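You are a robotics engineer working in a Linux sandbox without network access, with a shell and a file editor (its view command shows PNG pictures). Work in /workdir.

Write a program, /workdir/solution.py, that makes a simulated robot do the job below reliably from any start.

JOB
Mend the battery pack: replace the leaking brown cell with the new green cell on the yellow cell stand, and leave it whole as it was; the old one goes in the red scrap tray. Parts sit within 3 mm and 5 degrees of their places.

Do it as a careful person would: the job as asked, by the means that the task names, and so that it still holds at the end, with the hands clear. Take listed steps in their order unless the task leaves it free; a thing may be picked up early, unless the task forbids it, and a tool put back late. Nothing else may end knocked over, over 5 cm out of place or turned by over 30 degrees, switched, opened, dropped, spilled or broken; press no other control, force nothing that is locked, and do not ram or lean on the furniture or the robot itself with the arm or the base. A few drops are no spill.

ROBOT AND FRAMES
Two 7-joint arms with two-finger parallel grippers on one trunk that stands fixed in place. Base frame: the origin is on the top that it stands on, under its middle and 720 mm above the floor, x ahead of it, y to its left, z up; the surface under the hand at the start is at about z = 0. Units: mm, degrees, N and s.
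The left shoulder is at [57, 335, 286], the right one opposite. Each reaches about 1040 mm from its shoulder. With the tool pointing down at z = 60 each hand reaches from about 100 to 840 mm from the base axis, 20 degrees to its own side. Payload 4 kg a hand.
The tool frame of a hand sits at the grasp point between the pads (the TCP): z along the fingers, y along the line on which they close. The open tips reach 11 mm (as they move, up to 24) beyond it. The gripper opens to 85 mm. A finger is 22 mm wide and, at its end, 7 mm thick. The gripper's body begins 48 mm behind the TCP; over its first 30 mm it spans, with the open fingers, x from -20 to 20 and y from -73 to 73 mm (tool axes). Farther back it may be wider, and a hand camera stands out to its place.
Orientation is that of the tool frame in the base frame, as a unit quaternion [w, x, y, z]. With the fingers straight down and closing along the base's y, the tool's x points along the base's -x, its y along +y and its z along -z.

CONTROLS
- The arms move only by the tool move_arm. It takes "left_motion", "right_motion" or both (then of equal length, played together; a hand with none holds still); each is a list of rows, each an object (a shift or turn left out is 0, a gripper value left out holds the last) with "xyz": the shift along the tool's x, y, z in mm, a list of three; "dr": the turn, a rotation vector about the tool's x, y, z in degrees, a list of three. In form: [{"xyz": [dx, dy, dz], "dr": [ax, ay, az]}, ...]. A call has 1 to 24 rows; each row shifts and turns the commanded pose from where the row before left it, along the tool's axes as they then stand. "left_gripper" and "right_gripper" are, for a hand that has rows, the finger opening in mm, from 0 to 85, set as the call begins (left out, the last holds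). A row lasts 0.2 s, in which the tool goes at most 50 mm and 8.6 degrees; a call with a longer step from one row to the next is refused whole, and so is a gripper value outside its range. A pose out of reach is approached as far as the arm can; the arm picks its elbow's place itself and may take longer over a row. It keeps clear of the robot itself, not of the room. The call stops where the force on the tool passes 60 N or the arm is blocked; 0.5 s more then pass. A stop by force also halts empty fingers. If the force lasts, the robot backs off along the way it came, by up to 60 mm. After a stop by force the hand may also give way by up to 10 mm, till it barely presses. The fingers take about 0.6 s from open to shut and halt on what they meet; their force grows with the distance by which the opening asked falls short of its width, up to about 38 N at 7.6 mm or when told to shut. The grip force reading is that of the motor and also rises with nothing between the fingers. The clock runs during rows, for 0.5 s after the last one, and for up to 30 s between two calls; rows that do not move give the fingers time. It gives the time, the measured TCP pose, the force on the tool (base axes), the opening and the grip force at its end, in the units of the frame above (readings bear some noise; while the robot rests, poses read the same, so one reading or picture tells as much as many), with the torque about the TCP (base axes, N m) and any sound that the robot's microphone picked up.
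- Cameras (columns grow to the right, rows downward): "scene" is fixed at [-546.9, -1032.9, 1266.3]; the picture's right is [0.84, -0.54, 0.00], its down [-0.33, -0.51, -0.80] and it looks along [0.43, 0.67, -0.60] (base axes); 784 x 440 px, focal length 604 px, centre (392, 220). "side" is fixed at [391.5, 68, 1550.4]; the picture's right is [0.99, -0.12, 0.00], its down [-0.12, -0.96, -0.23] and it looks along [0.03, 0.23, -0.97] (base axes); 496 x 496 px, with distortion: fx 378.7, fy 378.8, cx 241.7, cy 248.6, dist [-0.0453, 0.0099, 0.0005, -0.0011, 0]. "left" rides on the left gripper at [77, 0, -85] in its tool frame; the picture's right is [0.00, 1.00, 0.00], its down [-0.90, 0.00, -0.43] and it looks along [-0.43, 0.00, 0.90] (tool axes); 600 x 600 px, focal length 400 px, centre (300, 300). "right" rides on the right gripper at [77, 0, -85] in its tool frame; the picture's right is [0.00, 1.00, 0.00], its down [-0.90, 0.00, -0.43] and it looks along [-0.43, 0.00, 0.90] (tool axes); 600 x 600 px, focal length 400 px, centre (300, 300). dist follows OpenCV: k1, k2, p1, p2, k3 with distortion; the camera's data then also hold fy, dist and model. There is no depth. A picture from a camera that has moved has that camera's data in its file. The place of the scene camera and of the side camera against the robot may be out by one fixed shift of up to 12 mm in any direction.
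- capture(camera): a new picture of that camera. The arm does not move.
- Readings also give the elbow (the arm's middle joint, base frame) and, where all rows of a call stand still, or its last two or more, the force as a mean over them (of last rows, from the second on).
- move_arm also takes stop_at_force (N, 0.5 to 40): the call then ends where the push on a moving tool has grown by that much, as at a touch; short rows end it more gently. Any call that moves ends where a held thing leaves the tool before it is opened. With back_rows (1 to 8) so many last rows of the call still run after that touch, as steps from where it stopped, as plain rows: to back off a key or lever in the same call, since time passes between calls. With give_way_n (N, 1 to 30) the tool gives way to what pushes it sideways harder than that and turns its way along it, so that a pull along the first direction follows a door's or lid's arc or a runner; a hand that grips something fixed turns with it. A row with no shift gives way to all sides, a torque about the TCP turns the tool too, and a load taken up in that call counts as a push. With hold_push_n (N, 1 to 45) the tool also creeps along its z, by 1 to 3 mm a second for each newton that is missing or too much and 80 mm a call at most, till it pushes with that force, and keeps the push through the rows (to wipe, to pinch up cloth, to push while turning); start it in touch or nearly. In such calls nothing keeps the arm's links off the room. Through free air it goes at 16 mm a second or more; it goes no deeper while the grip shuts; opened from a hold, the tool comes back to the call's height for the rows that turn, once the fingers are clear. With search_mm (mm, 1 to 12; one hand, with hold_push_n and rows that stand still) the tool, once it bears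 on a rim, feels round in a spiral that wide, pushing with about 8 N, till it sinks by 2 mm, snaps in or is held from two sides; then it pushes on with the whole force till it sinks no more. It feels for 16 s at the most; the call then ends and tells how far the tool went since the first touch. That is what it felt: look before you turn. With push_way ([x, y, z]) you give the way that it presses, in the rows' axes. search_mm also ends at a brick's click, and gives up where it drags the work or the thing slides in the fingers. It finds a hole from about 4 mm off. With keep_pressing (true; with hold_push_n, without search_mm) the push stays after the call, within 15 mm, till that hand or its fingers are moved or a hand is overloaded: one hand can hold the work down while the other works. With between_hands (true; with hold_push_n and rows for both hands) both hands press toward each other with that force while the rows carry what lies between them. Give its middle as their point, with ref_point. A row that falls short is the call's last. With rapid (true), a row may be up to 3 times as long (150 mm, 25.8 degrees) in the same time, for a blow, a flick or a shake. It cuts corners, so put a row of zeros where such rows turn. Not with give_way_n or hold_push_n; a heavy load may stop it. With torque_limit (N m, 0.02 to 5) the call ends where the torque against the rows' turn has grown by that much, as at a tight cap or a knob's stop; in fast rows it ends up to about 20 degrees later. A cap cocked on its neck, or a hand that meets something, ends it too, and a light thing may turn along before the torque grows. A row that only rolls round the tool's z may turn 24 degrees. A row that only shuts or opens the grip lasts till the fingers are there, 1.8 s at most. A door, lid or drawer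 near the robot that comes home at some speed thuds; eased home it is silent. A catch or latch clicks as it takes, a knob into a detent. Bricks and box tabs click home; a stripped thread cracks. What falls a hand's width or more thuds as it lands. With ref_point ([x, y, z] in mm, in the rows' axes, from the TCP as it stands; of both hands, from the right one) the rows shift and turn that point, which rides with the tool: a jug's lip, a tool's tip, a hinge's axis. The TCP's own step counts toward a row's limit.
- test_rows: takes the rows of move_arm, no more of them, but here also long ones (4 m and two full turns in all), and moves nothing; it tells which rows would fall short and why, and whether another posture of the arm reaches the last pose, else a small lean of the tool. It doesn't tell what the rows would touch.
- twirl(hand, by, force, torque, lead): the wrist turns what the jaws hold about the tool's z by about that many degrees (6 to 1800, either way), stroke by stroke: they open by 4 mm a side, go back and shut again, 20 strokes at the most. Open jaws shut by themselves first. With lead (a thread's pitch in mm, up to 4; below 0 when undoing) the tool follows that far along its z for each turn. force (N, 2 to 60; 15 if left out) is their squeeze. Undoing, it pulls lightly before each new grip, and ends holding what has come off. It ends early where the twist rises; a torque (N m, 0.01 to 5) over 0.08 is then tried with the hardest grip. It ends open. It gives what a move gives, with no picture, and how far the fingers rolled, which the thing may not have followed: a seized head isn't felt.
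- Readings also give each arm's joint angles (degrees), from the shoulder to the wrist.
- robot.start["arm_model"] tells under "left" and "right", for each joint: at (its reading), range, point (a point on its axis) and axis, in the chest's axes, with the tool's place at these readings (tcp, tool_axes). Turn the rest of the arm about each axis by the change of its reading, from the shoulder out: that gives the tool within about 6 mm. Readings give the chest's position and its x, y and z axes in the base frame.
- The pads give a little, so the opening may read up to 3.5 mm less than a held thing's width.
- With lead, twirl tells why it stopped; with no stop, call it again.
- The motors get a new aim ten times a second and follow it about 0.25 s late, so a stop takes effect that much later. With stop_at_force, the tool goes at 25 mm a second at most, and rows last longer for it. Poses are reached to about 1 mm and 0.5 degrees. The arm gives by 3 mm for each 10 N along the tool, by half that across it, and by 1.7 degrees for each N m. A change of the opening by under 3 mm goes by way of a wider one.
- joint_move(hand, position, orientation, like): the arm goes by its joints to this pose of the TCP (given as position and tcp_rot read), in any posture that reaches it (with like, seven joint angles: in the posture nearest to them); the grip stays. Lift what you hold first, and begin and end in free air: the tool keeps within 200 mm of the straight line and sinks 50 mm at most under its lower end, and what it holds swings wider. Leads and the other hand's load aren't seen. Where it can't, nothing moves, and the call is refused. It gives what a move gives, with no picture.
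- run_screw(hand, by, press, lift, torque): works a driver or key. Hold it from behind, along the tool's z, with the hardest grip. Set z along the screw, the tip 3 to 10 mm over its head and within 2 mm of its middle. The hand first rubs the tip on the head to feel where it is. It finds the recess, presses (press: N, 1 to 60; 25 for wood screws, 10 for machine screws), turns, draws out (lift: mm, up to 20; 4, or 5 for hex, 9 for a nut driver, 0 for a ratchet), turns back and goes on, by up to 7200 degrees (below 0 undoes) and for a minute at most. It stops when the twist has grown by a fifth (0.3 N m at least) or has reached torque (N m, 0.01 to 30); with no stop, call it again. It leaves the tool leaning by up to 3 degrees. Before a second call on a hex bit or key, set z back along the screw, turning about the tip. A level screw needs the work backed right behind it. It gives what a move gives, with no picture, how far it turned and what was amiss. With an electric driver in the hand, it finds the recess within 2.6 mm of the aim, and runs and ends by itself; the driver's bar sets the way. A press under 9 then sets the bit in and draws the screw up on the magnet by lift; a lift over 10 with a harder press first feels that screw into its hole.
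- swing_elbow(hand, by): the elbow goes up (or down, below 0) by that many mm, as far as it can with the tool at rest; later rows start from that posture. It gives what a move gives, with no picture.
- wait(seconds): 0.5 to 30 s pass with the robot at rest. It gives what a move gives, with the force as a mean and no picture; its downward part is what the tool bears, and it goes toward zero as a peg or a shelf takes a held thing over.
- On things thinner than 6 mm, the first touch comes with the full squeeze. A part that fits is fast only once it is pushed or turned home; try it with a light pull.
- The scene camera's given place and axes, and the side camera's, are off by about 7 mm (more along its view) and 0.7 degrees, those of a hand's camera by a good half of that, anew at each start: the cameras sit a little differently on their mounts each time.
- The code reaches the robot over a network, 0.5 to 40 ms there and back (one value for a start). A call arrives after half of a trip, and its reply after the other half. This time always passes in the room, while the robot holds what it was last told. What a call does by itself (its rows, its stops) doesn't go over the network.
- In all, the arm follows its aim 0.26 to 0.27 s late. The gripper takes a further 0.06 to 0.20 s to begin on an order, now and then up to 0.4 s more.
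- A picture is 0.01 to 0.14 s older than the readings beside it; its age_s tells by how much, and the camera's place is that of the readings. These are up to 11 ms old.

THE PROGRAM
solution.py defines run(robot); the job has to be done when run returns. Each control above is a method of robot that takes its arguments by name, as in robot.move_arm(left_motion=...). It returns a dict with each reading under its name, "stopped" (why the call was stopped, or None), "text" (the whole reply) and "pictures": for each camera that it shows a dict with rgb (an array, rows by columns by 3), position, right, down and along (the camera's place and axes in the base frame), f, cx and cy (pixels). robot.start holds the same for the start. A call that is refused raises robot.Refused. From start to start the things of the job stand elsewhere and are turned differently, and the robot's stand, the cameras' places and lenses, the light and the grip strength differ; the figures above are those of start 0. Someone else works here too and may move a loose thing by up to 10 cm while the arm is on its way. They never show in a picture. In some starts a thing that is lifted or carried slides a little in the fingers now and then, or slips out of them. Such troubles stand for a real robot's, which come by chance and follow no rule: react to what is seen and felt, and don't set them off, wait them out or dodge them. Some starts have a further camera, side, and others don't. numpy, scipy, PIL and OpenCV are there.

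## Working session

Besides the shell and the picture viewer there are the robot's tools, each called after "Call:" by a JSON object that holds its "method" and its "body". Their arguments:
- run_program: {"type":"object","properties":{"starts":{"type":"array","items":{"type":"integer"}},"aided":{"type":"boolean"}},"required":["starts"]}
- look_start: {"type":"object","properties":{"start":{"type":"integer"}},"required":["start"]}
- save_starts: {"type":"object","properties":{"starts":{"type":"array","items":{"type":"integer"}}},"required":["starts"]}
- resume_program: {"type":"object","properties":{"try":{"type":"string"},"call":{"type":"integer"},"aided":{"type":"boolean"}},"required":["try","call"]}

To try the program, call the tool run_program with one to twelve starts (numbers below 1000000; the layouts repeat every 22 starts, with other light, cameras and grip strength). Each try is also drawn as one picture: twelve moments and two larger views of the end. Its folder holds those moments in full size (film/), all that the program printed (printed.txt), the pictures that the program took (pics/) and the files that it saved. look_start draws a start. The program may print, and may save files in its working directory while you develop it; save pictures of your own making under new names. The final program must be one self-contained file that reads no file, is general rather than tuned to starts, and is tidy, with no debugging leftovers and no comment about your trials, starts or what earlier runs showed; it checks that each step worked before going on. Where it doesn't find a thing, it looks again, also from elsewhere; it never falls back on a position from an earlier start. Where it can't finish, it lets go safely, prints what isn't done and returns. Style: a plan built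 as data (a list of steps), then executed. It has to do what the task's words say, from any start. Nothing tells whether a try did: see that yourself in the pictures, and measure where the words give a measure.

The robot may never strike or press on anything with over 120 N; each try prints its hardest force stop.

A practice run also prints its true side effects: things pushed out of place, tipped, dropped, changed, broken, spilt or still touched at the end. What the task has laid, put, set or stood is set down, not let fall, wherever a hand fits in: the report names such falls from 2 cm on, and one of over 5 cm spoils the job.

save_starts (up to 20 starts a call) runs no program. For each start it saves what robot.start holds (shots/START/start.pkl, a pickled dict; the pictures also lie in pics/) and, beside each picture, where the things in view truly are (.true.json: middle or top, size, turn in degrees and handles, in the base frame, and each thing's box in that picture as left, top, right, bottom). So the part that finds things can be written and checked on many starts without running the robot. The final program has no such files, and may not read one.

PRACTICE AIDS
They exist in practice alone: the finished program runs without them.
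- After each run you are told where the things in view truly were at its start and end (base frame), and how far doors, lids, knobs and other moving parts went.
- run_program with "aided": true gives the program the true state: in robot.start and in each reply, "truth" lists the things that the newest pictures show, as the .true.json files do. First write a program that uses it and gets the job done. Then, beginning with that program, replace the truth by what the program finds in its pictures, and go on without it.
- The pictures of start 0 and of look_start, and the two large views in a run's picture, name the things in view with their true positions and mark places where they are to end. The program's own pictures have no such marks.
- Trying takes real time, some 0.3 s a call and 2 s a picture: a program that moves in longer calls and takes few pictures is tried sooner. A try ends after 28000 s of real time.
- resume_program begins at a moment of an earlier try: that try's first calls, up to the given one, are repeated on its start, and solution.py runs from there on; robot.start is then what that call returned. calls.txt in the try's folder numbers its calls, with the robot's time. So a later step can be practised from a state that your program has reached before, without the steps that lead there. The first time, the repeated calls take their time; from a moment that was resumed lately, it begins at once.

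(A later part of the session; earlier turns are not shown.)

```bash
                for yaw in (0, 180) for lean in (0, -12, 12, -24, 24, -36) for x in (0, -20, 20, -36, 36)]
    elif thing.name == 'board':
        ways = [(abs(lean) / 2, [turn(z=yaw) @ pinch(lean, 4.5, 10)]) for yaw in (0, 180) for lean in (0, -12, 12, 24)]
    elif abs(pose[2, 2]) > 0.7:
        foot, yaws = UPRIGHT if stands(pose) else END_FOR_END, range(0, 360, 180 if thing.fitted else 20)
        ways = [(abs(lean) / 5, [foot @ turn(z=yaw) @ pinch(lean, 39 - abs(lean) / 6, 55) for yaw in yaws])
                for lean in (0, -13, 13, -25, 25)]
    else:
        level = inv(pose) @ flat(*place(pose, [(0, 0, 42)])[0, :2], yaw_of(pose @ turn(y=-90)), pose[2, 3] - 9)
        ways = [(abs(lean) / 8, [level @ turn(z=yaw) @ pinch(lean, 2, 9)])
                for yaw in (0, 180) for lean in (0, -20, 20, -35, 35, -45, 45, -55, 55)]
    return [(cost, pose @ np.array(tools)) for cost, tools in ways]


def nose_presses(pack):
    """Poses of a shut hand whose tips just touch the nose of the pack, with their costs."""
    poses, costs = [], []
    for yaw, lean, roll in itertools.product(range(-90, 91, 30), (20, 32, 44, 56), range(0, 360, 45)):
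        tool = hung(yaw, lean) @ turn(z=roll)
        corners = place(tool, lattice((-11, -7, 24), (11, 7, 24)))
        lowest = corners[corners[:, 2] < corners[:, 2].min() + 1].mean(0)
        poses.append(pack.pose @ NOSE_TOP @ shift(*-lowest) @ tool)
        costs.append(lean ** 2 / 200 + abs(yaw) / 20)
    return np.array(poses), np.array(costs)


@dataclass
class Places:
    """Poses to one of which a thing is to go, what each costs, and from how high it is lowered."""
    poses: np.ndarray
    costs: np.ndarray = 0.0
    rise: float = HOVER

    def paths(self, hold):
        return descents(self.poses @ inv(hold), self.rise)


def tray_places(tray):
    """Places for a cell on the floor of the tray, the flatter the cheaper."""
    poses, costs = [], []
    for yaw, x, side in itertools.product((0, 20, 40, 140, 160, 180, 200, 220, 320, 340), (0, -9, 9), (0, 180)):
        spot = tray.pose @ flat(x, 0, yaw, TRAY_FLOOR)
        for tilt in (90, 80, 70, 62):
            poses.append(spot @ shift(x=-CELL_LENGTH / 2) @ turn(y=tilt) @ shift(x=-9) @ turn(z=side))
            costs.append((90 - tilt) / 3 + abs(x) / 4 + 6 * abs(np.sin(np.radians(yaw))))
        poses.append(spot @ turn(z=side / 2))
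        costs.append(50 + abs(x) / 4)
    return Places(np.array(poses), np.array(costs))


def seat_places(pack, thing):
    poses = [pack.pose @ thing.seat @ turn(z=yaw) for yaw in ((0, 180) if thing.is_cell else (0,))]
    return Places(np.array(poses), rise=OVER_PACK - thing.seat[2, 3])


# ---------------------------------------------------------------- the bench

BENCH = (-70, -400), (520, 420)
BEYOND_BENCH = [box(UPRIGHT, (-500, -900, 0), (900, -420, 200)), box(UPRIGHT, (-500, 470, 0), (900, 900, 200)),
                box(UPRIGHT, (600, -900, 0), (900, 900, 200)), box(UPRIGHT, (-900, -900, 0), (-180, 900, 900))]
ANY_THING = box(UPRIGHT, (-70, -420, 0), (600, 470, 110))
ANY_LEAFLET = box(UPRIGHT, (280, -250, 0), (600, 470, 280))
LOOKOUTS = [(190, 70, 180), (220, -160, 180), (230, 190, 90), (130, -60, 100), (330, -220, 0)]    # x, y, yaw
RESTS = {'left': (380, 640, 400), 'right': (380, -430, 380)}
ON_TABLE = np.array([20, 20, 0, 0, 0, 20.0])
NEAR_TABLE = np.array([20, 20, 3, 0, 0, 20.0])
ON_PACK = np.array([5, 5, 3, 2, 2, 5.0])
IN_WELL = np.array([1, 1, 1, 0, 0, 0.0])
MOUNT_SLACK = np.array([3, 3, 5, 0.3, 0.3, 0.3])
GRID = 5


class Bench:
    """The two hands and what is known of the things before them."""

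    def __init__(self, robot):
        self.things = make_things()
        self.pack = self.things['pack']
        self.left, self.right = Hand(robot, 'left', self.obstacles), Hand(robot, 'right', self.obstacles)
        self.left.other, self.right.other = self.right, self.left
        self.grid = np.dstack(np.meshgrid(*[np.arange(a, b, GRID) for a, b in zip(*BENCH)], 0.0, indexing='ij'))
        self.bare = np.zeros(self.grid.shape[:2], bool)
        self.set_fitted(self.things['cover'], True)

    def set_fitted(self, thing, fitted):
        thing.fitted, thing.pose = fitted, None
        dress(self.pack, self.things['cover'], self.things['board'])

    def pose_of(self, thing):
        return self.pack.pose @ thing.seat if thing.fitted else thing.pose

    def holder_of(self, thing):
        return next((hand for hand in (self.left, self.right) if hand.load is thing), None)

    def lost(self):
        return [thing for thing in self.things.values()
                if thing.pose is None and not thing.fitted and not self.holder_of(thing)]

    def obstacles(self):
        """The things that are known, and all the room that a lost one may take up."""
        lost = self.lost()
        solids = [box(thing.pose, *block) for thing in self.things.values() if thing.pose is not None
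                  for block in thing.blocks]
        return solids + BEYOND_BENCH + [ANY_THING] * bool(lost) + [ANY_LEAFLET] * (self.things['leaflet'] in lost)

    def rest(self, hand):
        if norm(hand.pose[:3, 3] - RESTS[hand.side]) > 20:
            poses = np.array([shift(*RESTS[hand.side]) @ hung(yaw) for yaw in range(0, 360, 30)])
            hand.approach(poses[:, None], 0, hand.gap, 'its resting place')

    # ---- finding things

    @staticmethod
    def match(thing, view, pose):
        """The thing on the table near that pose; a camera that is not calibrated may see it too high or too low."""
        match = fit([view], thing.patches, pose, shift(*pose[:3, 3]), ON_TABLE if view.calibrated else NEAR_TABLE)
        match.pose[2, 3] = pose[2, 3]
        return match

    def matches_on_pack(self, thing, view):
        """The part in its seat, or caught above it."""
        if thing.seat is None or self.pack.pose is None or (thing.is_cell and self.things['old cell'].fitted):
            return []
        seat = self.pack.pose @ thing.seat
        if thing.is_cell:
            return [fit([view], thing.patches[-1:], seat, seat, IN_WELL, reaches=(8, 4, 3))]
        return [fit([view], thing.patches, pose, pose, ON_PACK) for pose in above(seat, [0, 10, 25, 40])]

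    def search(self, thing, view, least):
        """The best match of the thing, where it should be or else elsewhere, that has at least so many points."""
        matches = [] if thing.pose is None else [self.match(thing, view, thing.pose)]
        if not matches or matches[0].share < 0.8:
            others = [other for other in self.things.values() if other is not thing and other.pose is not None
                      and thing.colours[0] in other.colours]
            usable = view.free & view.paint([lattice((*BENCH[0], 0), (*BENCH[1], 0), 30)])
            usable &= ~view.paint([place(other.pose, other.points(20)) for other in others])
            matches += [self.match(thing, view, pose) for pose in view.guesses(thing, usable)]
            matches += [match for match in self.matches_on_pack(thing, view) if match.share > 0.6]
        return max((match for match in matches if match.share > 0.45 and match.count >= least), default=None,
                   key=lambda match: match.merit * (1.3 if thing.keeps_heading(match.pose) else 1))

    def sight(self, thing, view, least=14):
        """Brings what is known of the thing up to date. Tells whether the picture shows it."""
        match = self.search(thing, view, least)
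        if match:
            thing.pose, thing.last_pose, thing.view = match.pose, match.pose, view
            if thing.seat is not None and self.pack.pose is not None:
                distance, angle = apart(match.pose, self.pack.pose @ thing.seat)
                if distance < 3 and angle < 4:
                    self.set_fitted(thing, True)
        return bool(match)

    def refind(self, thing, view):
        if not self.sight(thing, view, 30):
            thing.pose = None
            raise Trouble(f'the {thing.name} is not where it was')

    def views_of(self, point, distance, yaw, aside=0.0, leans=(0, -12, -25)):
        """Tool poses that show the point in the upper half of the picture, with their costs."""
        poses, costs = [], []
        for swivel, lean, roll, more in itertools.product((0, -20, 20, -45, 45), leans, (0, -15, 15), (1, 1.25)):
            tool = hung(yaw + swivel, lean, roll)
            seen = place(tool @ self.right.mount, [np.multiply((aside, -0.15, 1), distance * more)])[0]
            poses.append(shift(*(point - seen)) @ tool)
            costs.append(abs(swivel) / 5 + abs(lean + 12) / 6 + abs(roll) / 3 + (more - 1) * 30)
        return np.array(poses), np.array(costs)

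    def close_up(self, thing, distance=190, yaw=None, aside=0.0):
        points = place(thing.pose, thing.points(20))
        yaw = yaw_of(self.right.pose) if yaw is None else yaw
        return self.right.look_at(points, *self.views_of(points.mean(0), distance, yaw, aside))

    def lookouts(self):
        """Pictures in which to look for lost things: of the pack if a part may be on it, then from high up."""
        if self.pack.pose is not None and any(thing.seat is not None for thing in self.lost()):
            view = self.close_up(self.pack, 230)
            self.sight(self.pack, view, 60)
            yield view
        for x, y, yaw in LOOKOUTS:
            poses, costs = self.views_of((x, y, 0), 500, yaw)
            view = self.right.look_at(lattice((x - 100, y - 100, 0), (x + 100, y + 100, 0), 50), poses, costs)
            self.bare |= view.read(view.maps['table'] * view.free, view.project(self.grid)) > 0.5
            yield view

    def survey(self, least=2):
        """Finds all that is lost, with at least so many pictures."""
        self.rest(self.left)
        for count, view in enumerate(self.lookouts(), 1):
            for thing in self.lost():
                self.sight(thing, view)
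            if count >= least and not self.lost():
                return
        if [thing.name for thing in self.lost()] != ['stand']:
            raise Trouble('not found: ' + ', '.join(thing.name for thing in self.lost()))
        del self.things['stand']

    def calibrate(self):
        """Finds how the right camera sits on its hand, from pictures of the pack taken all round."""
        pack, hand, views = self.pack, self.right, []
        bearing = np.degrees(np.arctan2(*(pack.pose[:2, 3] - hand.arm.shoulder[:2])[::-1]))
        for distance, yaw, aside in ((260, 90, -0.3), (260, 90, 0.3), (190, 15, 0), (240, -60, 0.3), (240, -60, -0.3)):
            believed = pack.pose
            views.append(self.close_up(pack, distance, bearing + yaw, aside))
            self.refind(pack, views[-1])
            if len(views) > 1 and apart(believed, pack.pose)[0] > 25:
                raise Trouble('the pack has been moved')
        match = fit(views, pack.patches, pack.pose, pack.pose, ON_TABLE, MOUNT_SLACK, (32, 20, 12, 6, 4, 3))
        if match.share < 0.7:
            raise Trouble('the pictures of the pack do not agree')
        pack.pose, hand.mount, hand.calibrated = match.pose, hand.mount @ match.mount, True
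        for thing in self.things.values():
            if thing.view and thing is not pack:
                thing.view.pose, thing.view.calibrated = thing.view.tool @ hand.mount, True
                self.sight(thing, thing.view)

    def check_pack(self, hand):
        """Sees with this hand that the pack is still in its place, which also calibrates the hand's camera roughly."""
        pack, view = self.pack, hand.look()
        seen = self.search(pack, view, 60)
        if not seen or max(np.divide(apart(seen.pose, pack.pose), (5 if hand.calibrated else 15, 4))) > 1:
            pack.pose = None
            raise Trouble('the pack is not where it was')
        if not hand.calibrated:
            view.pose = shift(*(pack.pose - seen.pose)[:3, 3]) @ view.pose
            fit([view], pack.patches, pack.pose, pack.pose, 0, MOUNT_SLACK * (1, 1, 1, 0.2, 0.2, 0.2), (24, 12, 6, 3))
            hand.mount, hand.calibrated = inv(view.tool) @ view.pose, True

    def inspect_new_cell(self):
        """Sees from close by whether the new cell stands or lies, and which end is its white one."""
        cell, hand = self.things['new cell'], self.right

        def ends_facing(cameras):
            ends = np.array([cell.pose, cell.pose @ END_FOR_END])
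            sights = cameras[..., None, :3, 3] - place(ends, [(0, 0, CELL_LENGTH)])[:, 0]
            return ends, (sights * ends[:, :3, 2]).sum(-1) / norm(sights, axis=-1)

        for _ in range(3):
            points = place(cell.pose, cell.points(20))
            choices = [self.views_of(points.mean(0), 190, yaw, leans=(-12, 10, 25)) for yaw in range(0, 360, 90)]
            poses, costs = (np.concatenate(column) for column in zip(*choices))
            view = hand.look_at(points, poses, costs + 200 * (0.5 - ends_facing(poses @ hand.mount)[1].max(1)).clip(0))
            self.refind(cell, view)
            if cell.fitted:
                return
            ends, facing = ends_facing(view.pose)
            if facing.max() > 0.3:
                end = ends[facing.argmax()]
                plain = view.share_of('green', place(end, drum(4, CELL_LENGTH))) > 0.5
                cell.pose = cell.last_pose = end @ END_FOR_END if plain else end
                return
        raise Trouble('neither end of the new cell can be seen')

    def spot_old_cell(self):
        view = self.close_up(self.pack, 190, yaw_of(self.pack.pose) + 180)
        self.refind(self.pack, view)
        rims = [place(self.pack.pose @ well, drum(8.4, 64.5)) for well in WELLS]
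        brown = np.array([view.share_of('brown', rim) - view.share_of('green', rim) for rim in rims])
        if np.sort(brown)[-1] < np.sort(brown)[-2] + 0.3:
            raise Trouble('no single cell looks brown')
        self.things['old cell'].seat = self.things['new cell'].seat = WELLS[brown.argmax()]

    def free_places(self, thing, near):
        """Places on bare table from which the right hand can take the thing again; roomy and near ones are cheap.

        A cell that cannot be stood up at once may be laid where a leaning hand can get at it.
        """
        spots = self.grid[::5, ::5][self.bare[::5, ::5]]
        around = cv2.distanceTransform(np.pad(self.bare, 1).astype(np.uint8), cv2.DIST_L2, 5)[1:-1, 1:-1] * GRID
        found = []
        for rest, lean, extra in [(UPRIGHT, 0, 0), (LYING, 45, 80)][:1 + thing.is_cell]:
            poses = np.array([shift(*spot) @ pose for spot in spots for pose in turned(rest, 30)])
            points = place(poses, thing.points(25))
            cells = ((points[..., :2] - BENCH[0]) / GRID).round().astype(int).clip(0, np.array(around.shape) - 1)
            room = np.minimum(around[cells[..., 0], cells[..., 1]], nearest(self.obstacles() + TRUNK, points)).min(1)
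            costs = extra + (70 - room).clip(0) / 2 + norm(poses[:, :2, 3] - near[:2, 3], axis=1) / 25
            cheapest = np.array([number for number in np.argsort(costs) if room[number] > 20][:240], int)
            tools = np.concatenate([tools for _, tools in grasps(thing, rest)])
            tools = [tool for tool in tools if abs(np.degrees(np.arcsin(tool[:3, 2] @ (-1, 0, 0))) - lean) < 1
                     and abs(tool[1, 1]) > 0.999 and (lean or norm(tool[:2, 3]) < 1)]
            ease = np.full(len(cheapest), -np.inf)
            for tool in tools:
                paths = descents(poses[cheapest] @ inv(rest) @ tool, HOVER)
                scores, numbers, _ = self.right.options(paths, 0, opening(thing), alone=True)
                np.maximum.at(ease, numbers, scores)
            found += [(poses[number], costs[number] + (60 - score) / 2)
                      for number, score in zip(cheapest, ease) if np.isfinite(score)]
        if not found:
            raise Trouble(f'there is no free place for the {thing.name}')
        return Places(*(np.array(column) for column in zip(*found)))


# ---------------------------------------------------------------- the job

NUDGES = [(0, 0), (0, 0), (1, 0), (-1, 0), (0, 1), (0, -1), (1.8, 0), (-1.8, 0)]    # along and across the pack


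class Job(Bench):
    """The steps. Each goes by the state that it finds, so it can be tried again after any trouble."""

    def plan_grasp(self, thing, places, rise):
        """The best grasp from which one of the places can be reached, as a tool pose and a posture above it."""
        hand, gap, pose, best = self.right, opening(thing), self.pose_of(thing), (-np.inf, None, None)
        for cost, tools in grasps(thing, pose):
            score, number, posture = hand.best(descents(tools, rise), cost, gap)
            if score + 60 - np.min(places.costs) > best[0]:
                hold = held_as(thing, inv(tools[number]) @ pose)
                score += max(hand.options(places.paths(hold), places.costs, gap)[0], default=-np.inf)
                best = max(best, (score, tools[number], posture), key=lambda item: item[0])
        if best[1] is None:
            raise Trouble(f'no grasp takes the {thing.name} to its place')
        return best[1:]

    def take(self, thing, places):
        """Grasps the thing so that it can go to one of the places. Gives the tool pose at which it is lifted clear."""
        hand = self.right
        for _ in range(4):
            believed = self.pose_of(thing)
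            rise = max(HOVER, OVER_PACK - believed[2, 3]) if self.on_pack(thing) else HOVER
            tool, posture = self.plan_grasp(thing, places, rise)
            hand.fingers(opening(thing))
            hand.travel(posture)
            self.refind(self.pack if thing.fitted else thing, hand.look())
            pose = self.pose_of(thing)
            if thing.is_cell and not thing.fitted and stands(inv(believed) @ pose):
                pose = pose @ turn(z=-yaw_of(inv(believed) @ pose))
            tool = pose @ inv(believed) @ tool
            if max(apart(hand.pose, above(tool, rise))) < 8:
                hand.grasp(thing, pose, tool)
                return above(tool, rise)
        raise Trouble(f'the {thing.name} does not stay in its place')

    def pick(self, thing, places):
        clear = self.take(thing, places)
        self.set_fitted(thing, False)
        self.right.line(clear, 4)

    def put(self, hand, places, container=None):
        """Sets the load down at the best of the places, which may be in a container."""
        thing = hand.load
        goal = places.poses[hand.approach(places.paths(hand.hold), places.costs, opening(thing), 'a place to set down')]
        view = hand.look()
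        if container:
            believed = container.pose
            self.refind(container, view)
            if max(apart(believed, container.pose)) > 6:
                raise Trouble(f'the {container.name} has been moved')
            goal = container.pose @ inv(believed) @ goal
        down = goal @ inv(hand.hold)
        hand.line(above(down, HOVER))
        if not hand.feel(above(down, 10), 4) and not hand.feel(above(down, -8), 1.5):
            raise Trouble(f'the {thing.name} did not touch down')
        if hand.pose[2, 3] > down[2, 3] + 6:
            raise Trouble(f'the {thing.name} touched something too early')
        hand.release()
        thing.pose = goal
        hand.line(above(hand.aim, HOVER))

    def on_pack(self, thing):
        return thing.fitted or (not thing.is_cell and thing.pose[2, 3] > 20)

    def in_tray(self, cell):
        middle = place(inv(self.things['tray'].pose) @ cell.pose, [(0, 0, CELL_LENGTH / 2)])[0]
        return abs(middle[0]) < 50 and abs(middle[1]) < 35

    def plan_opening(self):
        """Which hand pulls the cover and which holds the nose down, each with its pose and posture."""
        cover = self.things['cover']
        pull_costs, pulls = (np.array(column) for column in zip(*grasps(cover, self.pose_of(cover))))
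        presses, press_costs = nose_presses(self.pack)
        pulls, rise, gap = pulls[:, 0], OVER_PACK - cover.seat[2, 3], opening(cover)
        lifted = box(self.pose_of(cover), (-73, -21, 0), (73, 21, 63 + rise))
        best = (-np.inf, None, None)
        for puller, holder, crossing in ((self.left, self.right, 0), (self.right, self.left, 25)):
            pulling = puller.options(descents(pulls, rise), pull_costs + crossing, gap, alone=True)
            scores, numbers, postures = holder.options(descents(above(presses, 8), 20), press_costs, 0, alone=True)
            if not len(scores):
                continue
            low = holder.arm.follow(postures, presses[numbers])[0]
            centres, radii = holder.arm.spheres(np.vstack([postures, low]), 0)
            cover_room = (lifted(centres) - radii).min(1)
            for score, number, posture in zip(*pulling):
                if score + scores[0] + 37 < best[0]:
                    break
                q = puller.arm.follow([posture] * 2, descents(pulls[[number]], rise)[0])[0]
                spheres, sizes = puller.arm.spheres(q, gap)
                room = balls(spheres.reshape(-1, 3), np.tile(sizes + sizes.clip(0, 50) / 5, 2))(centres) - radii
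                room = np.minimum(room.min(1), cover_room * 2).reshape(2, -1).min(0)
                totals = np.where(room > 5, score + scores + 1.5 * room.clip(0, 25), -np.inf)
                choice = totals.argmax()
                if totals[choice] > best[0]:
                    best = (totals[choice], (puller, pulls[number], posture),
                            (holder, presses[numbers[choice]], postures[choice]))
        if best[1] is None:
            raise Trouble('the hands cannot both get at the pack')
        return best[1:]

    def pull_cover(self):
        cover = self.things['cover']
        self.rest(self.left)
        self.refind(self.pack, self.close_up(self.pack))
        (puller, pull, pull_posture), (holder, press, press_posture) = self.plan_opening()
        puller.fingers(opening(cover))
        holder.fingers(0)
        for hand in (self.right, self.left):
            hand.travel(pull_posture if hand is puller else press_posture)
        self.check_pack(puller)
        puller.grasp(cover, self.pose_of(cover), pull)
        if not holder.feel(above(press, -8), 2, 5) or holder.pose[2, 3] > press[2, 3] + 5:
            raise Trouble('the holding hand missed the nose')
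        holder.rows([{'xyz': [0, 0, 0]}] * 3, hold_push_n=15, push_way=(-holder.pose[2, :3]).tolist(), keep_pressing=True)
        if puller.feel(above(pull, 12), 1, 30) or puller.weight() > 2.5:
            puller.straight(pull, 1)
            raise Trouble('the cover does not come off')
        self.set_fitted(cover, False)
        puller.line(above(pull, OVER_PACK - cover.seat[2, 3]), 4)
        holder.back_off(holder.pose[2, 3] + 35)

    def lower_into_seat(self, thing, seated):
        """Feels the load down to this tool pose; where it catches on a rim, it is tried again a little to the side."""
        hand = self.right
        height = hand.pose[2, 3] - seated[2, 3]
        for x, y in NUDGES:
            goal = shift(*self.pack.pose[:3, :3] @ (x, y, 0)) @ seated
            hand.line(above(goal, height), 2)
            touched = hand.feel(above(goal, -6))
            snapped, height = 'snap' in hand.reply['text'], hand.pose[2, 3] - seated[2, 3]
            if not touched:
                break
            if snapped or height < 2.5:
                return
            height += 4
        raise Trouble(f'the {thing.name} does not find its seat')

    # ---- the steps of the plan

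    def get_ready(self):
        for hand in (self.left, self.right):
            hand.fingers(85)
            hand.line(above(hand.aim, max(0, 380 - hand.aim[2, 3])), 25)

    def set_aside(self, name):
        thing = self.things[name]
        if not self.holder_of(thing) and self.on_pack(thing):
            if name == 'cover' and thing.fitted:
                self.pull_cover()
            else:
                self.pick(thing, self.free_places(thing, self.pack.pose))
        hand = self.holder_of(thing)
        if hand:
            self.rest(hand.other)
            self.put(hand, self.free_places(thing, self.pack.pose))
        self.rest(self.left)

    def scrap_old_cell(self):
        cell, tray = self.things['old cell'], self.things['tray']
        if not self.right.load and (cell.fitted or not self.in_tray(cell)):
            self.pick(cell, tray_places(tray))
        if self.right.load:
            self.put(self.right, tray_places(tray), tray)
        view = self.close_up(tray)
        self.refind(tray, view)
        cell.pose = None
        self.refind(cell, view)
        if not self.in_tray(cell):
            raise Trouble('the old cell is not in the tray')

    def stand_new_cell(self):
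        cell = self.things['new cell']
        for _ in range(4):
            self.inspect_new_cell()
            if cell.fitted or stands(cell.pose):
                return
            places = self.free_places(cell, cell.pose)
            self.pick(cell, places)
            self.put(self.right, places)
        raise Trouble('the new cell does not stand')

    def fit_in(self, name):
        thing, pack, hand = self.things[name], self.pack, self.right
        gap = opening(thing)

        def best_side():
            return hand.best(seat_places(pack, thing).paths(hand.hold), 0, gap)[1]

        if hand.load and (best_side() is None or not stands(hand.pose @ hand.hold)):
            self.put(hand, self.free_places(thing, hand.pose))
        if not hand.load and not thing.fitted and thing.is_cell:
            self.stand_new_cell()
        if thing.fitted:
            return
        if not hand.load:
            self.pick(thing, seat_places(pack, thing))
        side = best_side()
        if side is None:
            raise Trouble(f'the {name} cannot be brought to its seat')
        hover = seat_places(pack, thing).paths(hand.hold)[side, 0]
        offsets = np.array(list(itertools.product((-30, 0, 30, 60), (-90, -70, -50, 50, 70, 90), (10, 40))))
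        poses = np.array([shift(*(turn(z=yaw_of(hover))[:3, :3] @ offset)) @ hover for offset in offsets])
        self.refind(pack, hand.look_at(place(pack.pose, pack.points(15)), poses, norm(offsets, axis=1) / 8))
        path = seat_places(pack, thing).paths(hand.hold)[side]
        hand.approach(path[None], 0, gap, f'the seat of the {name}')
        self.lower_into_seat(thing, path[1])
        hand.release()
        hand.line(above(hand.aim, HOVER))
        view = self.close_up(pack, 210)
        self.sight(thing, view)
        if not thing.fitted:
            raise Trouble(f'the {name} is not in its seat')

    def secure_cover(self):
        """Presses the cover home; a light pull must then bring the weight of the whole pack."""
        cover, hand = self.things['cover'], self.right
        if not cover.fitted:
            self.fit_in('cover')
        clear = self.take(cover, seat_places(self.pack, cover))
        free = hand.weight()
        hand.feel(above(hand.aim, -8), 1, 10)
        pressed = hand.aim
        hand.line(above(pressed, 5), 1)
        weight = hand.weight()
        hand.feel(above(pressed, -2), 1)
        hand.release()
        hand.line(clear)
        print('   pull test', free, weight)
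        if weight < 2:
            raise Trouble('the cover has not caught')

    def withdraw(self):
        self.rest(self.left)
        self.rest(self.right)

    # ---- after trouble

    def recover(self):
        """Frees the hands, and finds what has been lost."""
        for hand in (self.left, self.right):
            hand.shunned += [hand.goal] * (hand.goal is not None)
            if hand.load and hand.load.fitted:
                hand.release()
        for hand in (self.left, self.right, self.left):
            hand.back_off(200)
        if self.lost():
            self.survey(1)

    def let_go(self):
        """Sets down what is still held, and takes the hands away."""
        for hand in (self.left, self.right):
            if hand.load:
                try:
                    self.put(hand, self.free_places(hand.load, hand.pose))
                except Trouble:
                    hand.straight(above(hand.aim, -hand.aim[2, 3]), 4, stop_at_force=TOUCH)
                    hand.release()
            hand.back_off(200)
        self.withdraw()


PLAN = [
    ('raise the hands', Job.get_ready),
    ('find the things on the bench', Job.survey),
    ('calibrate the hand camera', Job.calibrate),
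    ('look at the new cell', Job.inspect_new_cell),
    ('take the cover off', Job.set_aside, 'cover'),
    ('take the contact board off', Job.set_aside, 'board'),
    ('find the leaking cell', Job.spot_old_cell),
    ('put the leaking cell in the scrap tray', Job.scrap_old_cell),
    ('fit the new cell', Job.fit_in, 'new cell'),
    ('fit the contact board', Job.fit_in, 'board'),
    ('fit the cover', Job.fit_in, 'cover'),
    ('press the cover home and try it', Job.secure_cover),
    ('take the hands away', Job.withdraw),
]
TRIES = 6


def attempt(job, title, step, *arguments):
    """Does one step, again and again if need be. Tells whether it worked."""
    job.left.shunned, job.right.shunned = [], []
    for tried in range(TRIES):
        try:
            if tried:
                job.recover()
            step(job, *arguments)
            return True
        except Trouble as trouble:
            print(f'{title}: {trouble}')
    return False


def run(robot):
    job = Job(robot)
    for number, step in enumerate(PLAN):
        if not attempt(job, *step):
            try:
                job.let_go()
            except Trouble as trouble:
                print(f'let go: {trouble}')
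            print('Not done: ' + '; '.join(title for title, *_ in PLAN[number:]))
            return
    print('The pack is mended.')
E
python - <<'E'
exec(open('/workdir/dev/ed.py').read())
sub(P5,"for pose in above(seat, [0, 10, 25, 40])]","for pose in (above(seat, z) for z in (0, 10, 25, 40))]")
E
cat > dev/dbg.py <<'E'


# ======== development only
import pickle, builtins
np.set_printoptions(precision=1, suppress=True, linewidth=200)
_LOG = open('log.txt', 'w')
def print(*a):
    builtins.print(*a, file=_LOG, flush=True)
    if not str(a[0]).startswith((' ', '==')): builtins.print(*a)
_N = {'pack': 'battery pack case', 'cover': 'pack cover', 'board': 'blue contact board', 'tray': 'red scrap tray',
      'stand': 'yellow cell stand', 'leaflet': 'leaflet', 'new cell': 'green cell', 'old cell': 'brown'}
_C = {'pack': (17.5, 0, 39), 'cover': (0, 0, 31), 'board': (0, 0, 7), 'tray': (0, 0, 3), 'stand': (0, 0, 10),
      'leaflet': (24, 0, 162.5), 'new cell': (0, 0, 32.5), 'old cell': (0, 0, 32.5)}
_S = dict(n=0, truth=None, t=0, calls=0)
def _ps(T): return np.r_[T[:3, 3], turn_of(T)]
def _err(thing, pose):
    c = place(pose, [_C[thing.name]])[0]; tilt = np.degrees(np.arccos(np.clip(pose[2, 2], -1, 1)))
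    ts = [t for t in _S['truth'] or [] if _N[thing.name] in t['name'] and ('centre' in t or 'top' in t)]
    if not ts: return f'{c} yaw {yaw_of(pose):.1f} tilt {tilt:.1f}'
    t = min(ts, key=lambda t: norm(np.array(t.get('centre', t.get('top'))) - c))
    return f"{c} err {c - t.get('centre', t.get('top'))} yaw {yaw_of(pose):.1f}/{t.get('yaw')} tilt {tilt:.1f}/{t.get('tilt')}"
class _Spy:
    def __init__(s, robot): s.robot = robot
    def __getattr__(s, k): return getattr(s.robot, k)
    def capture(s, camera):
        r = s.robot.capture(camera=camera); _S['truth'] = r.get('truth'); _S['n'] += 1; _S['calls'] += 1; job = _S['job']; h = getattr(job, camera)
        pickle.dump(dict(picture=r['pictures'][camera], tool=h.pose, mount=h.mount, gap=h.gap, truth=r.get('truth'), side=camera, load=h.load and h.load.name, hold=h.hold,
                         calibrated=h.calibrated, poses={k: t.pose for k, t in job.things.items()}, last={k: t.last_pose for k, t in job.things.items()},
                         fitted={k: t.fitted for k, t in job.things.items()}, seat=job.things['old cell'].seat, time=_S['t']), open(f"look_{_S['n']:02d}.pkl", 'wb'))
        return r
_look = Hand.look
def look(self):
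    h0 = self.hold; view = _look(self)
    if self.load:
        v = View(dict(self.picture, rgb=view.rgb), self.pose, self.mount, self.gap); m = fit([v], self.load.patches, self.pose @ self.hold, self.pose, IN_FINGERS)
        print(f"  #{_S['n']} held {self.load.name} {m.share:.2f} n{m.count} d", _ps(self.hold @ inv(h0)), _err(self.load, self.pose @ self.hold))
    return view
Hand.look = look
_search = Bench.search
def search(self, thing, view, least):
    m = _search(self, thing, view, least)
    print(f"  #{_S['n']} {thing.name}", f'{m.share:.2f} n{m.count} ' + _err(thing, m.pose) if m else 'NOT SEEN'); return m
Bench.search = search
_call = Hand.call
def call(self, control, **k):
    _S['calls'] += 1
    try: _call(self, control, **k)
    finally:
        L = self.reply; _S['t'] = L['time']
        extra = [l[:130] for l in L['text'].split('\n') if l.startswith(('heard', 'out of', 'warn')) or 'reach' in l]
        if L['stopped'] or extra:
            print(f"   t{L['time']:.0f} c{_S['calls']} {self.side} {self.pose[:3, 3]} F{self.force} gap {self.gap}", ('touch' if 'as was asked' in L['stopped'] else L['stopped'][:200]) if L['stopped'] else '', *extra)
Hand.call = call
_grasp = Hand.grasp
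def grasp(self, thing, *a):
    _grasp(self, thing, *a); print(f'   grasp {self.side} {thing.name} gap {self.gap} tcp {self.pose[:3, 3]} lean {np.degrees(np.arccos(min(1, -self.pose[2, 2]))):.0f} F{self.force}')
Hand.grasp = grasp
_lis = Job.lower_into_seat
def lis(self, thing, seated):
    print(f'   seat {seated[:3, 3]}'); _lis(self, thing, seated)
Job.lower_into_seat = lis
_init = Bench.__init__
def init(self, robot): _S['job'] = self; _init(self, _Spy(robot))
Bench.__init__ = init
def _wrap(title, step):
    def f(job, *a):
        print(f"== {title} t{_S['t']:.0f} c{_S['calls']}"); ms = [h.mount for h in (job.left, job.right)]; step(job, *a)
        for m, h in zip(ms, (job.left, job.right)):
            if h.mount is not m: print('  mount', h.side, _ps(inv(m) @ h.mount).round(2).tolist(), _err(job.pack, job.pack.pose))
    return f
PLAN = [(t, _wrap(t, s), *a) for t, s, *a in PLAN]
E
cat > dev/fake.py <<'E'
import os
os.environ['OMP_NUM_THREADS']='1'; os.environ['OPENBLAS_NUM_THREADS']='1'
import pickle,json,glob,sys,time
exec(''.join(open(f'/workdir/src/{f}').read() for f in sorted(os.listdir('/workdir/src')) if f.endswith('.py')))
np.set_printoptions(precision=0,suppress=True,linewidth=200)
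FLIP=int(os.environ.get('FLIP',0))
def layout(i):
    T={}
    for f in glob.glob(f'/workdir/shots/{i}/pics/*.true.json'):
        for t in json.load(open(f))['things']: T[t['name']]=t
    c=lambda n:(T[n].get('centre') or T[n]['top'])[:2]
    P={'pack':flat(*c('pack cover'),T['battery pack case']['yaw']),'tray':flat(*c('red scrap tray'),T['red scrap tray']['yaw'])}
    P['stand']=flat(*c('yellow cell stand'),T['yellow cell stand']['yaw']) if 'yellow cell stand' in T else flat(180,-125,0)
    P['leaflet']=flat(*c('leaflet'),T['leaflet']['yaw']+90)@shift(x=-95.5)@turn(y=28.8)
    g=T['green cell']; P['new cell']=flat(*c('green cell'),{2:-63,12:162}.get(i,0)+FLIP)@(LYING if g['tilt']>45 else np.eye(4))
    return P
class Fake:
    class Refused(Exception): pass
    def __init__(s,i):
        s.start=pickle.load(open(f'/workdir/shots/{i}/start.pkl','rb')); s.arm={h:Arm(s.start,h) for h in('left','right')}
        s.q={h:np.array(s.start[h+'_joint angles']) for h in s.arm}; s.gap=dict(left=85,right=85); s.t=0; s.calls=0; s.pics=0; s.want=None; s.hops=0
    def pose(s,h): return s.arm[h].forward(s.q[h][None])[0][0]
    def reply(s,stopped=None):
        r=dict(stopped=stopped,text='heard: pop snap',time=s.t); s.calls+=1
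        for h in s.arm:
            T=s.pose(h); x,y,z,w=Rotation.from_matrix(T[:3,:3]).as_quat()
            r.update({h+'_position':T[:3,3],h+'_tcp_rot':[w,x,y,z],h+'_joint angles':s.q[h],h+'_finger_gap':s.gap[h],h+'_ft_force':[0,0,0]})
        return r
    def joint_move(s,hand,position,orientation,like):
        s.t+=.7+np.abs(np.array(like)-s.q[hand]).max()/20; s.q[hand]=np.array(like); s.hops+=1; return s.reply()
    def move_arm(s,**k):
        h='left' if 'left_motion' in k else 'right'; T=s.pose(h)
        if h+'_gripper' in k: s.gap[h]=k[h+'_gripper'] or s.want or 0
        for r in k[h+'_motion']:
            T=T@shift(*r['xyz'])@turn(*r.get('dr',(0,0,0))); s.q[h]=s.arm[h].follow(s.q[h][None],T[None])[0][0]; s.t+=.2
        s.t+=.5
        if s.arm[h].room(s.q[h])<0: print('LIMIT',h,s.q[h])
        return s.reply()
def harness(i,verbose=False,upto=None,change=None):
    R=Fake(i); P=layout(i); log=[]
    if change: change(P)
    job=Job(R); well=WELLS[int(os.environ.get('WELL',3))]
    class FV(Camera):
        def __init__(s,*a):
            super().__init__(*a); s.calibrated=True
            s.maps={'table':~s.paint([place(p,job.things[n].points(30)) for n,p in P.items()]+[drum(55,0,286,x=60)+(0,y,0) for y in(-330,330)]+[lattice((-200,-900,0),(900,-372,0),50)])}
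        def share_of(s,colour,pts):
            if sys._getframe(1).f_code.co_name=='inspect_new_cell': return float(norm(pts.mean(0)-P['new cell'][:3,3])<20)
            return float((norm((pts.mean(0)-(P['pack']@well)[:3,3])[:2])<5)==(colour=='brown'))
    def look(s): R.pics+=1; return FV(s.picture,s.pose,s.mount,s.gap)
    Hand.look=look
    Bench.search=lambda s,thing,view,least:Match(P[thing.name].copy(),np.eye(4),1,100)
    globals()['fit']=lambda views,patches,pose,*a,**k:Match(pose,np.eye(4),1,100)
    def feel(s,goal,step=2,force=3.5):
        fn=sys._getframe(1).f_code.co_name
        up=8 if (fn=='put' and step<2) or (fn=='pull_cover' and force==5) or force==10 else 6 if fn=='lower_into_seat' else 0
        s.line(above(goal,up),step); return up>0
    Hand.feel=feel; Hand.weight=lambda s:5*(sys._getframe(1).f_code.co_name=='secure_cover')
    if not hasattr(Hand,'_grasp'): Hand._grasp=Hand.grasp; Hand._release=Hand.release; Job._po=Job.plan_opening
    def lean(T): return round(np.degrees(np.arccos(np.clip(-T[2,2],-1,1))))
    def grasp(s,t,*a):
        R.want=t.width; Hand._grasp(s,t,*a); R.want=None; P.pop(t.name,None); log.append(f"{s.side[0]}^{t.name.split()[0]}:{lean(s.pose)}")
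    def release(s):
        t=s.load; Hand._release(s); p=P[t.name]=t.last_pose; log.append(f"v{p[0,3]:.0f},{p[1,3]:.0f}l{lean(s.pose)}t{180-lean(p)}")
    def po(s):
        a,b=Job._po(s); log.append(f'hold{lean(b[1])}'); return a,b
    Hand.grasp=grasp; Hand.release=release; Job.plan_opening=po
    globals()['print']=lambda *a:log.append('!!'+str(a[0])) if not str(a[0]).startswith(' ') else None
    import builtins; t0=time.time()
    for st in PLAN[:upto]:
        t=time.time(); tt=R.t
        if not attempt(job,*st): log.append('FAILED'); break
        if verbose: builtins.print(f'{st[0]}: cpu {time.time()-t:.1f} sim {R.t-tt:.0f}')
    builtins.print(i,f'cpu{time.time()-t0:.0f} sim{R.t:.0f} c{R.calls} p{R.pics}',' '.join(log),flush=True); return job
if __name__=='__main__':
    for i in sys.argv[1:]: harness(int(i),len(sys.argv)==2)
E
python dev/fake.py 12
```

```text
raise the hands: cpu 0.0 sim 4
find the things on the bench: cpu 0.2 sim 8
calibrate the hand camera: cpu 0.5 sim 18
look at the new cell: cpu 0.3 sim 4
take the cover off: cpu 8.7 sim 90
take the contact board off: cpu 3.3 sim 25
find the leaking cell: cpu 0.1 sim 2
put the leaking cell in the scrap tray: cpu 1.1 sim 30
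fit the new cell: cpu 8.7 sim 101
fit the contact board: cpu 0.4 sim 19
fit the cover: cpu 4.4 sim 37
press the cover home and try it: cpu 0.7 sim 14
take the hands away: cpu 0.7 sim 7
12 cpu29 sim359 c184 p34 hold32 l^cover:12 v330,-200l12t0 r^board:0 v30,150l0t0 r^old:13 v36,-198l49t62 r^new:35 v208,-241l35t90 r^new:45 v330,-300l45t0 r^new:0 v152,105l0t0 r^board:0 v145,127l0t0 r^cover:0 v145,127l0t0 r^cover:0 v145,127l0t0
```

```bash
cd /workdir && ls && ls src dev runs | head -80 && wc -l src/* && cat dev/build.sh
```

```text
dev
pics
runs
shots
solution.py
src
start0
dev:
build.sh
dbg.py
dims.py
e1.py
e10.py
e2.py
e3.py
e4.py
e5.py
e6.py
e7.py
e8.py
e9.py
ed.py
f1.txt
f2.txt
fake.py
geo.py
kin0.py
lib0.py
m.png
m0.png
m1.png
mont.py
montage.py
mounts.pkl
old
sm.py
t.py
tr.py
v.py
w.py
x1.py
x2.py

runs:
003_start0
004_start0
005_start20
006_start19
007_start19
008_start19
009_start19
010_start19
011_start19
012_start19
013_start19
014_start19
015_start5
016_start0
017_start0
018_start0
019_start1
019_start3
019_start4
019_start5
019_start7
019_start8
020_start0
021_start12
021_start2

src:
p0_head.py
p1_geo.py
p2_things.py
p3_vision.py
p4_motion.py
p5_job.py
   23 src/p0_head.py
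  196 src/p1_geo.py
  110 src/p2_things.py
  237 src/p3_vision.py
  296 src/p4_motion.py
  627 src/p5_job.py
 1489 total
#!/bin/bash
# build.sh [extra dev files]
cd /workdir; cat src/p0_head.py src/p1_geo.py src/p2_things.py src/p3_vision.py src/p4_motion.py src/p5_job.py "$@" > solution.py
```

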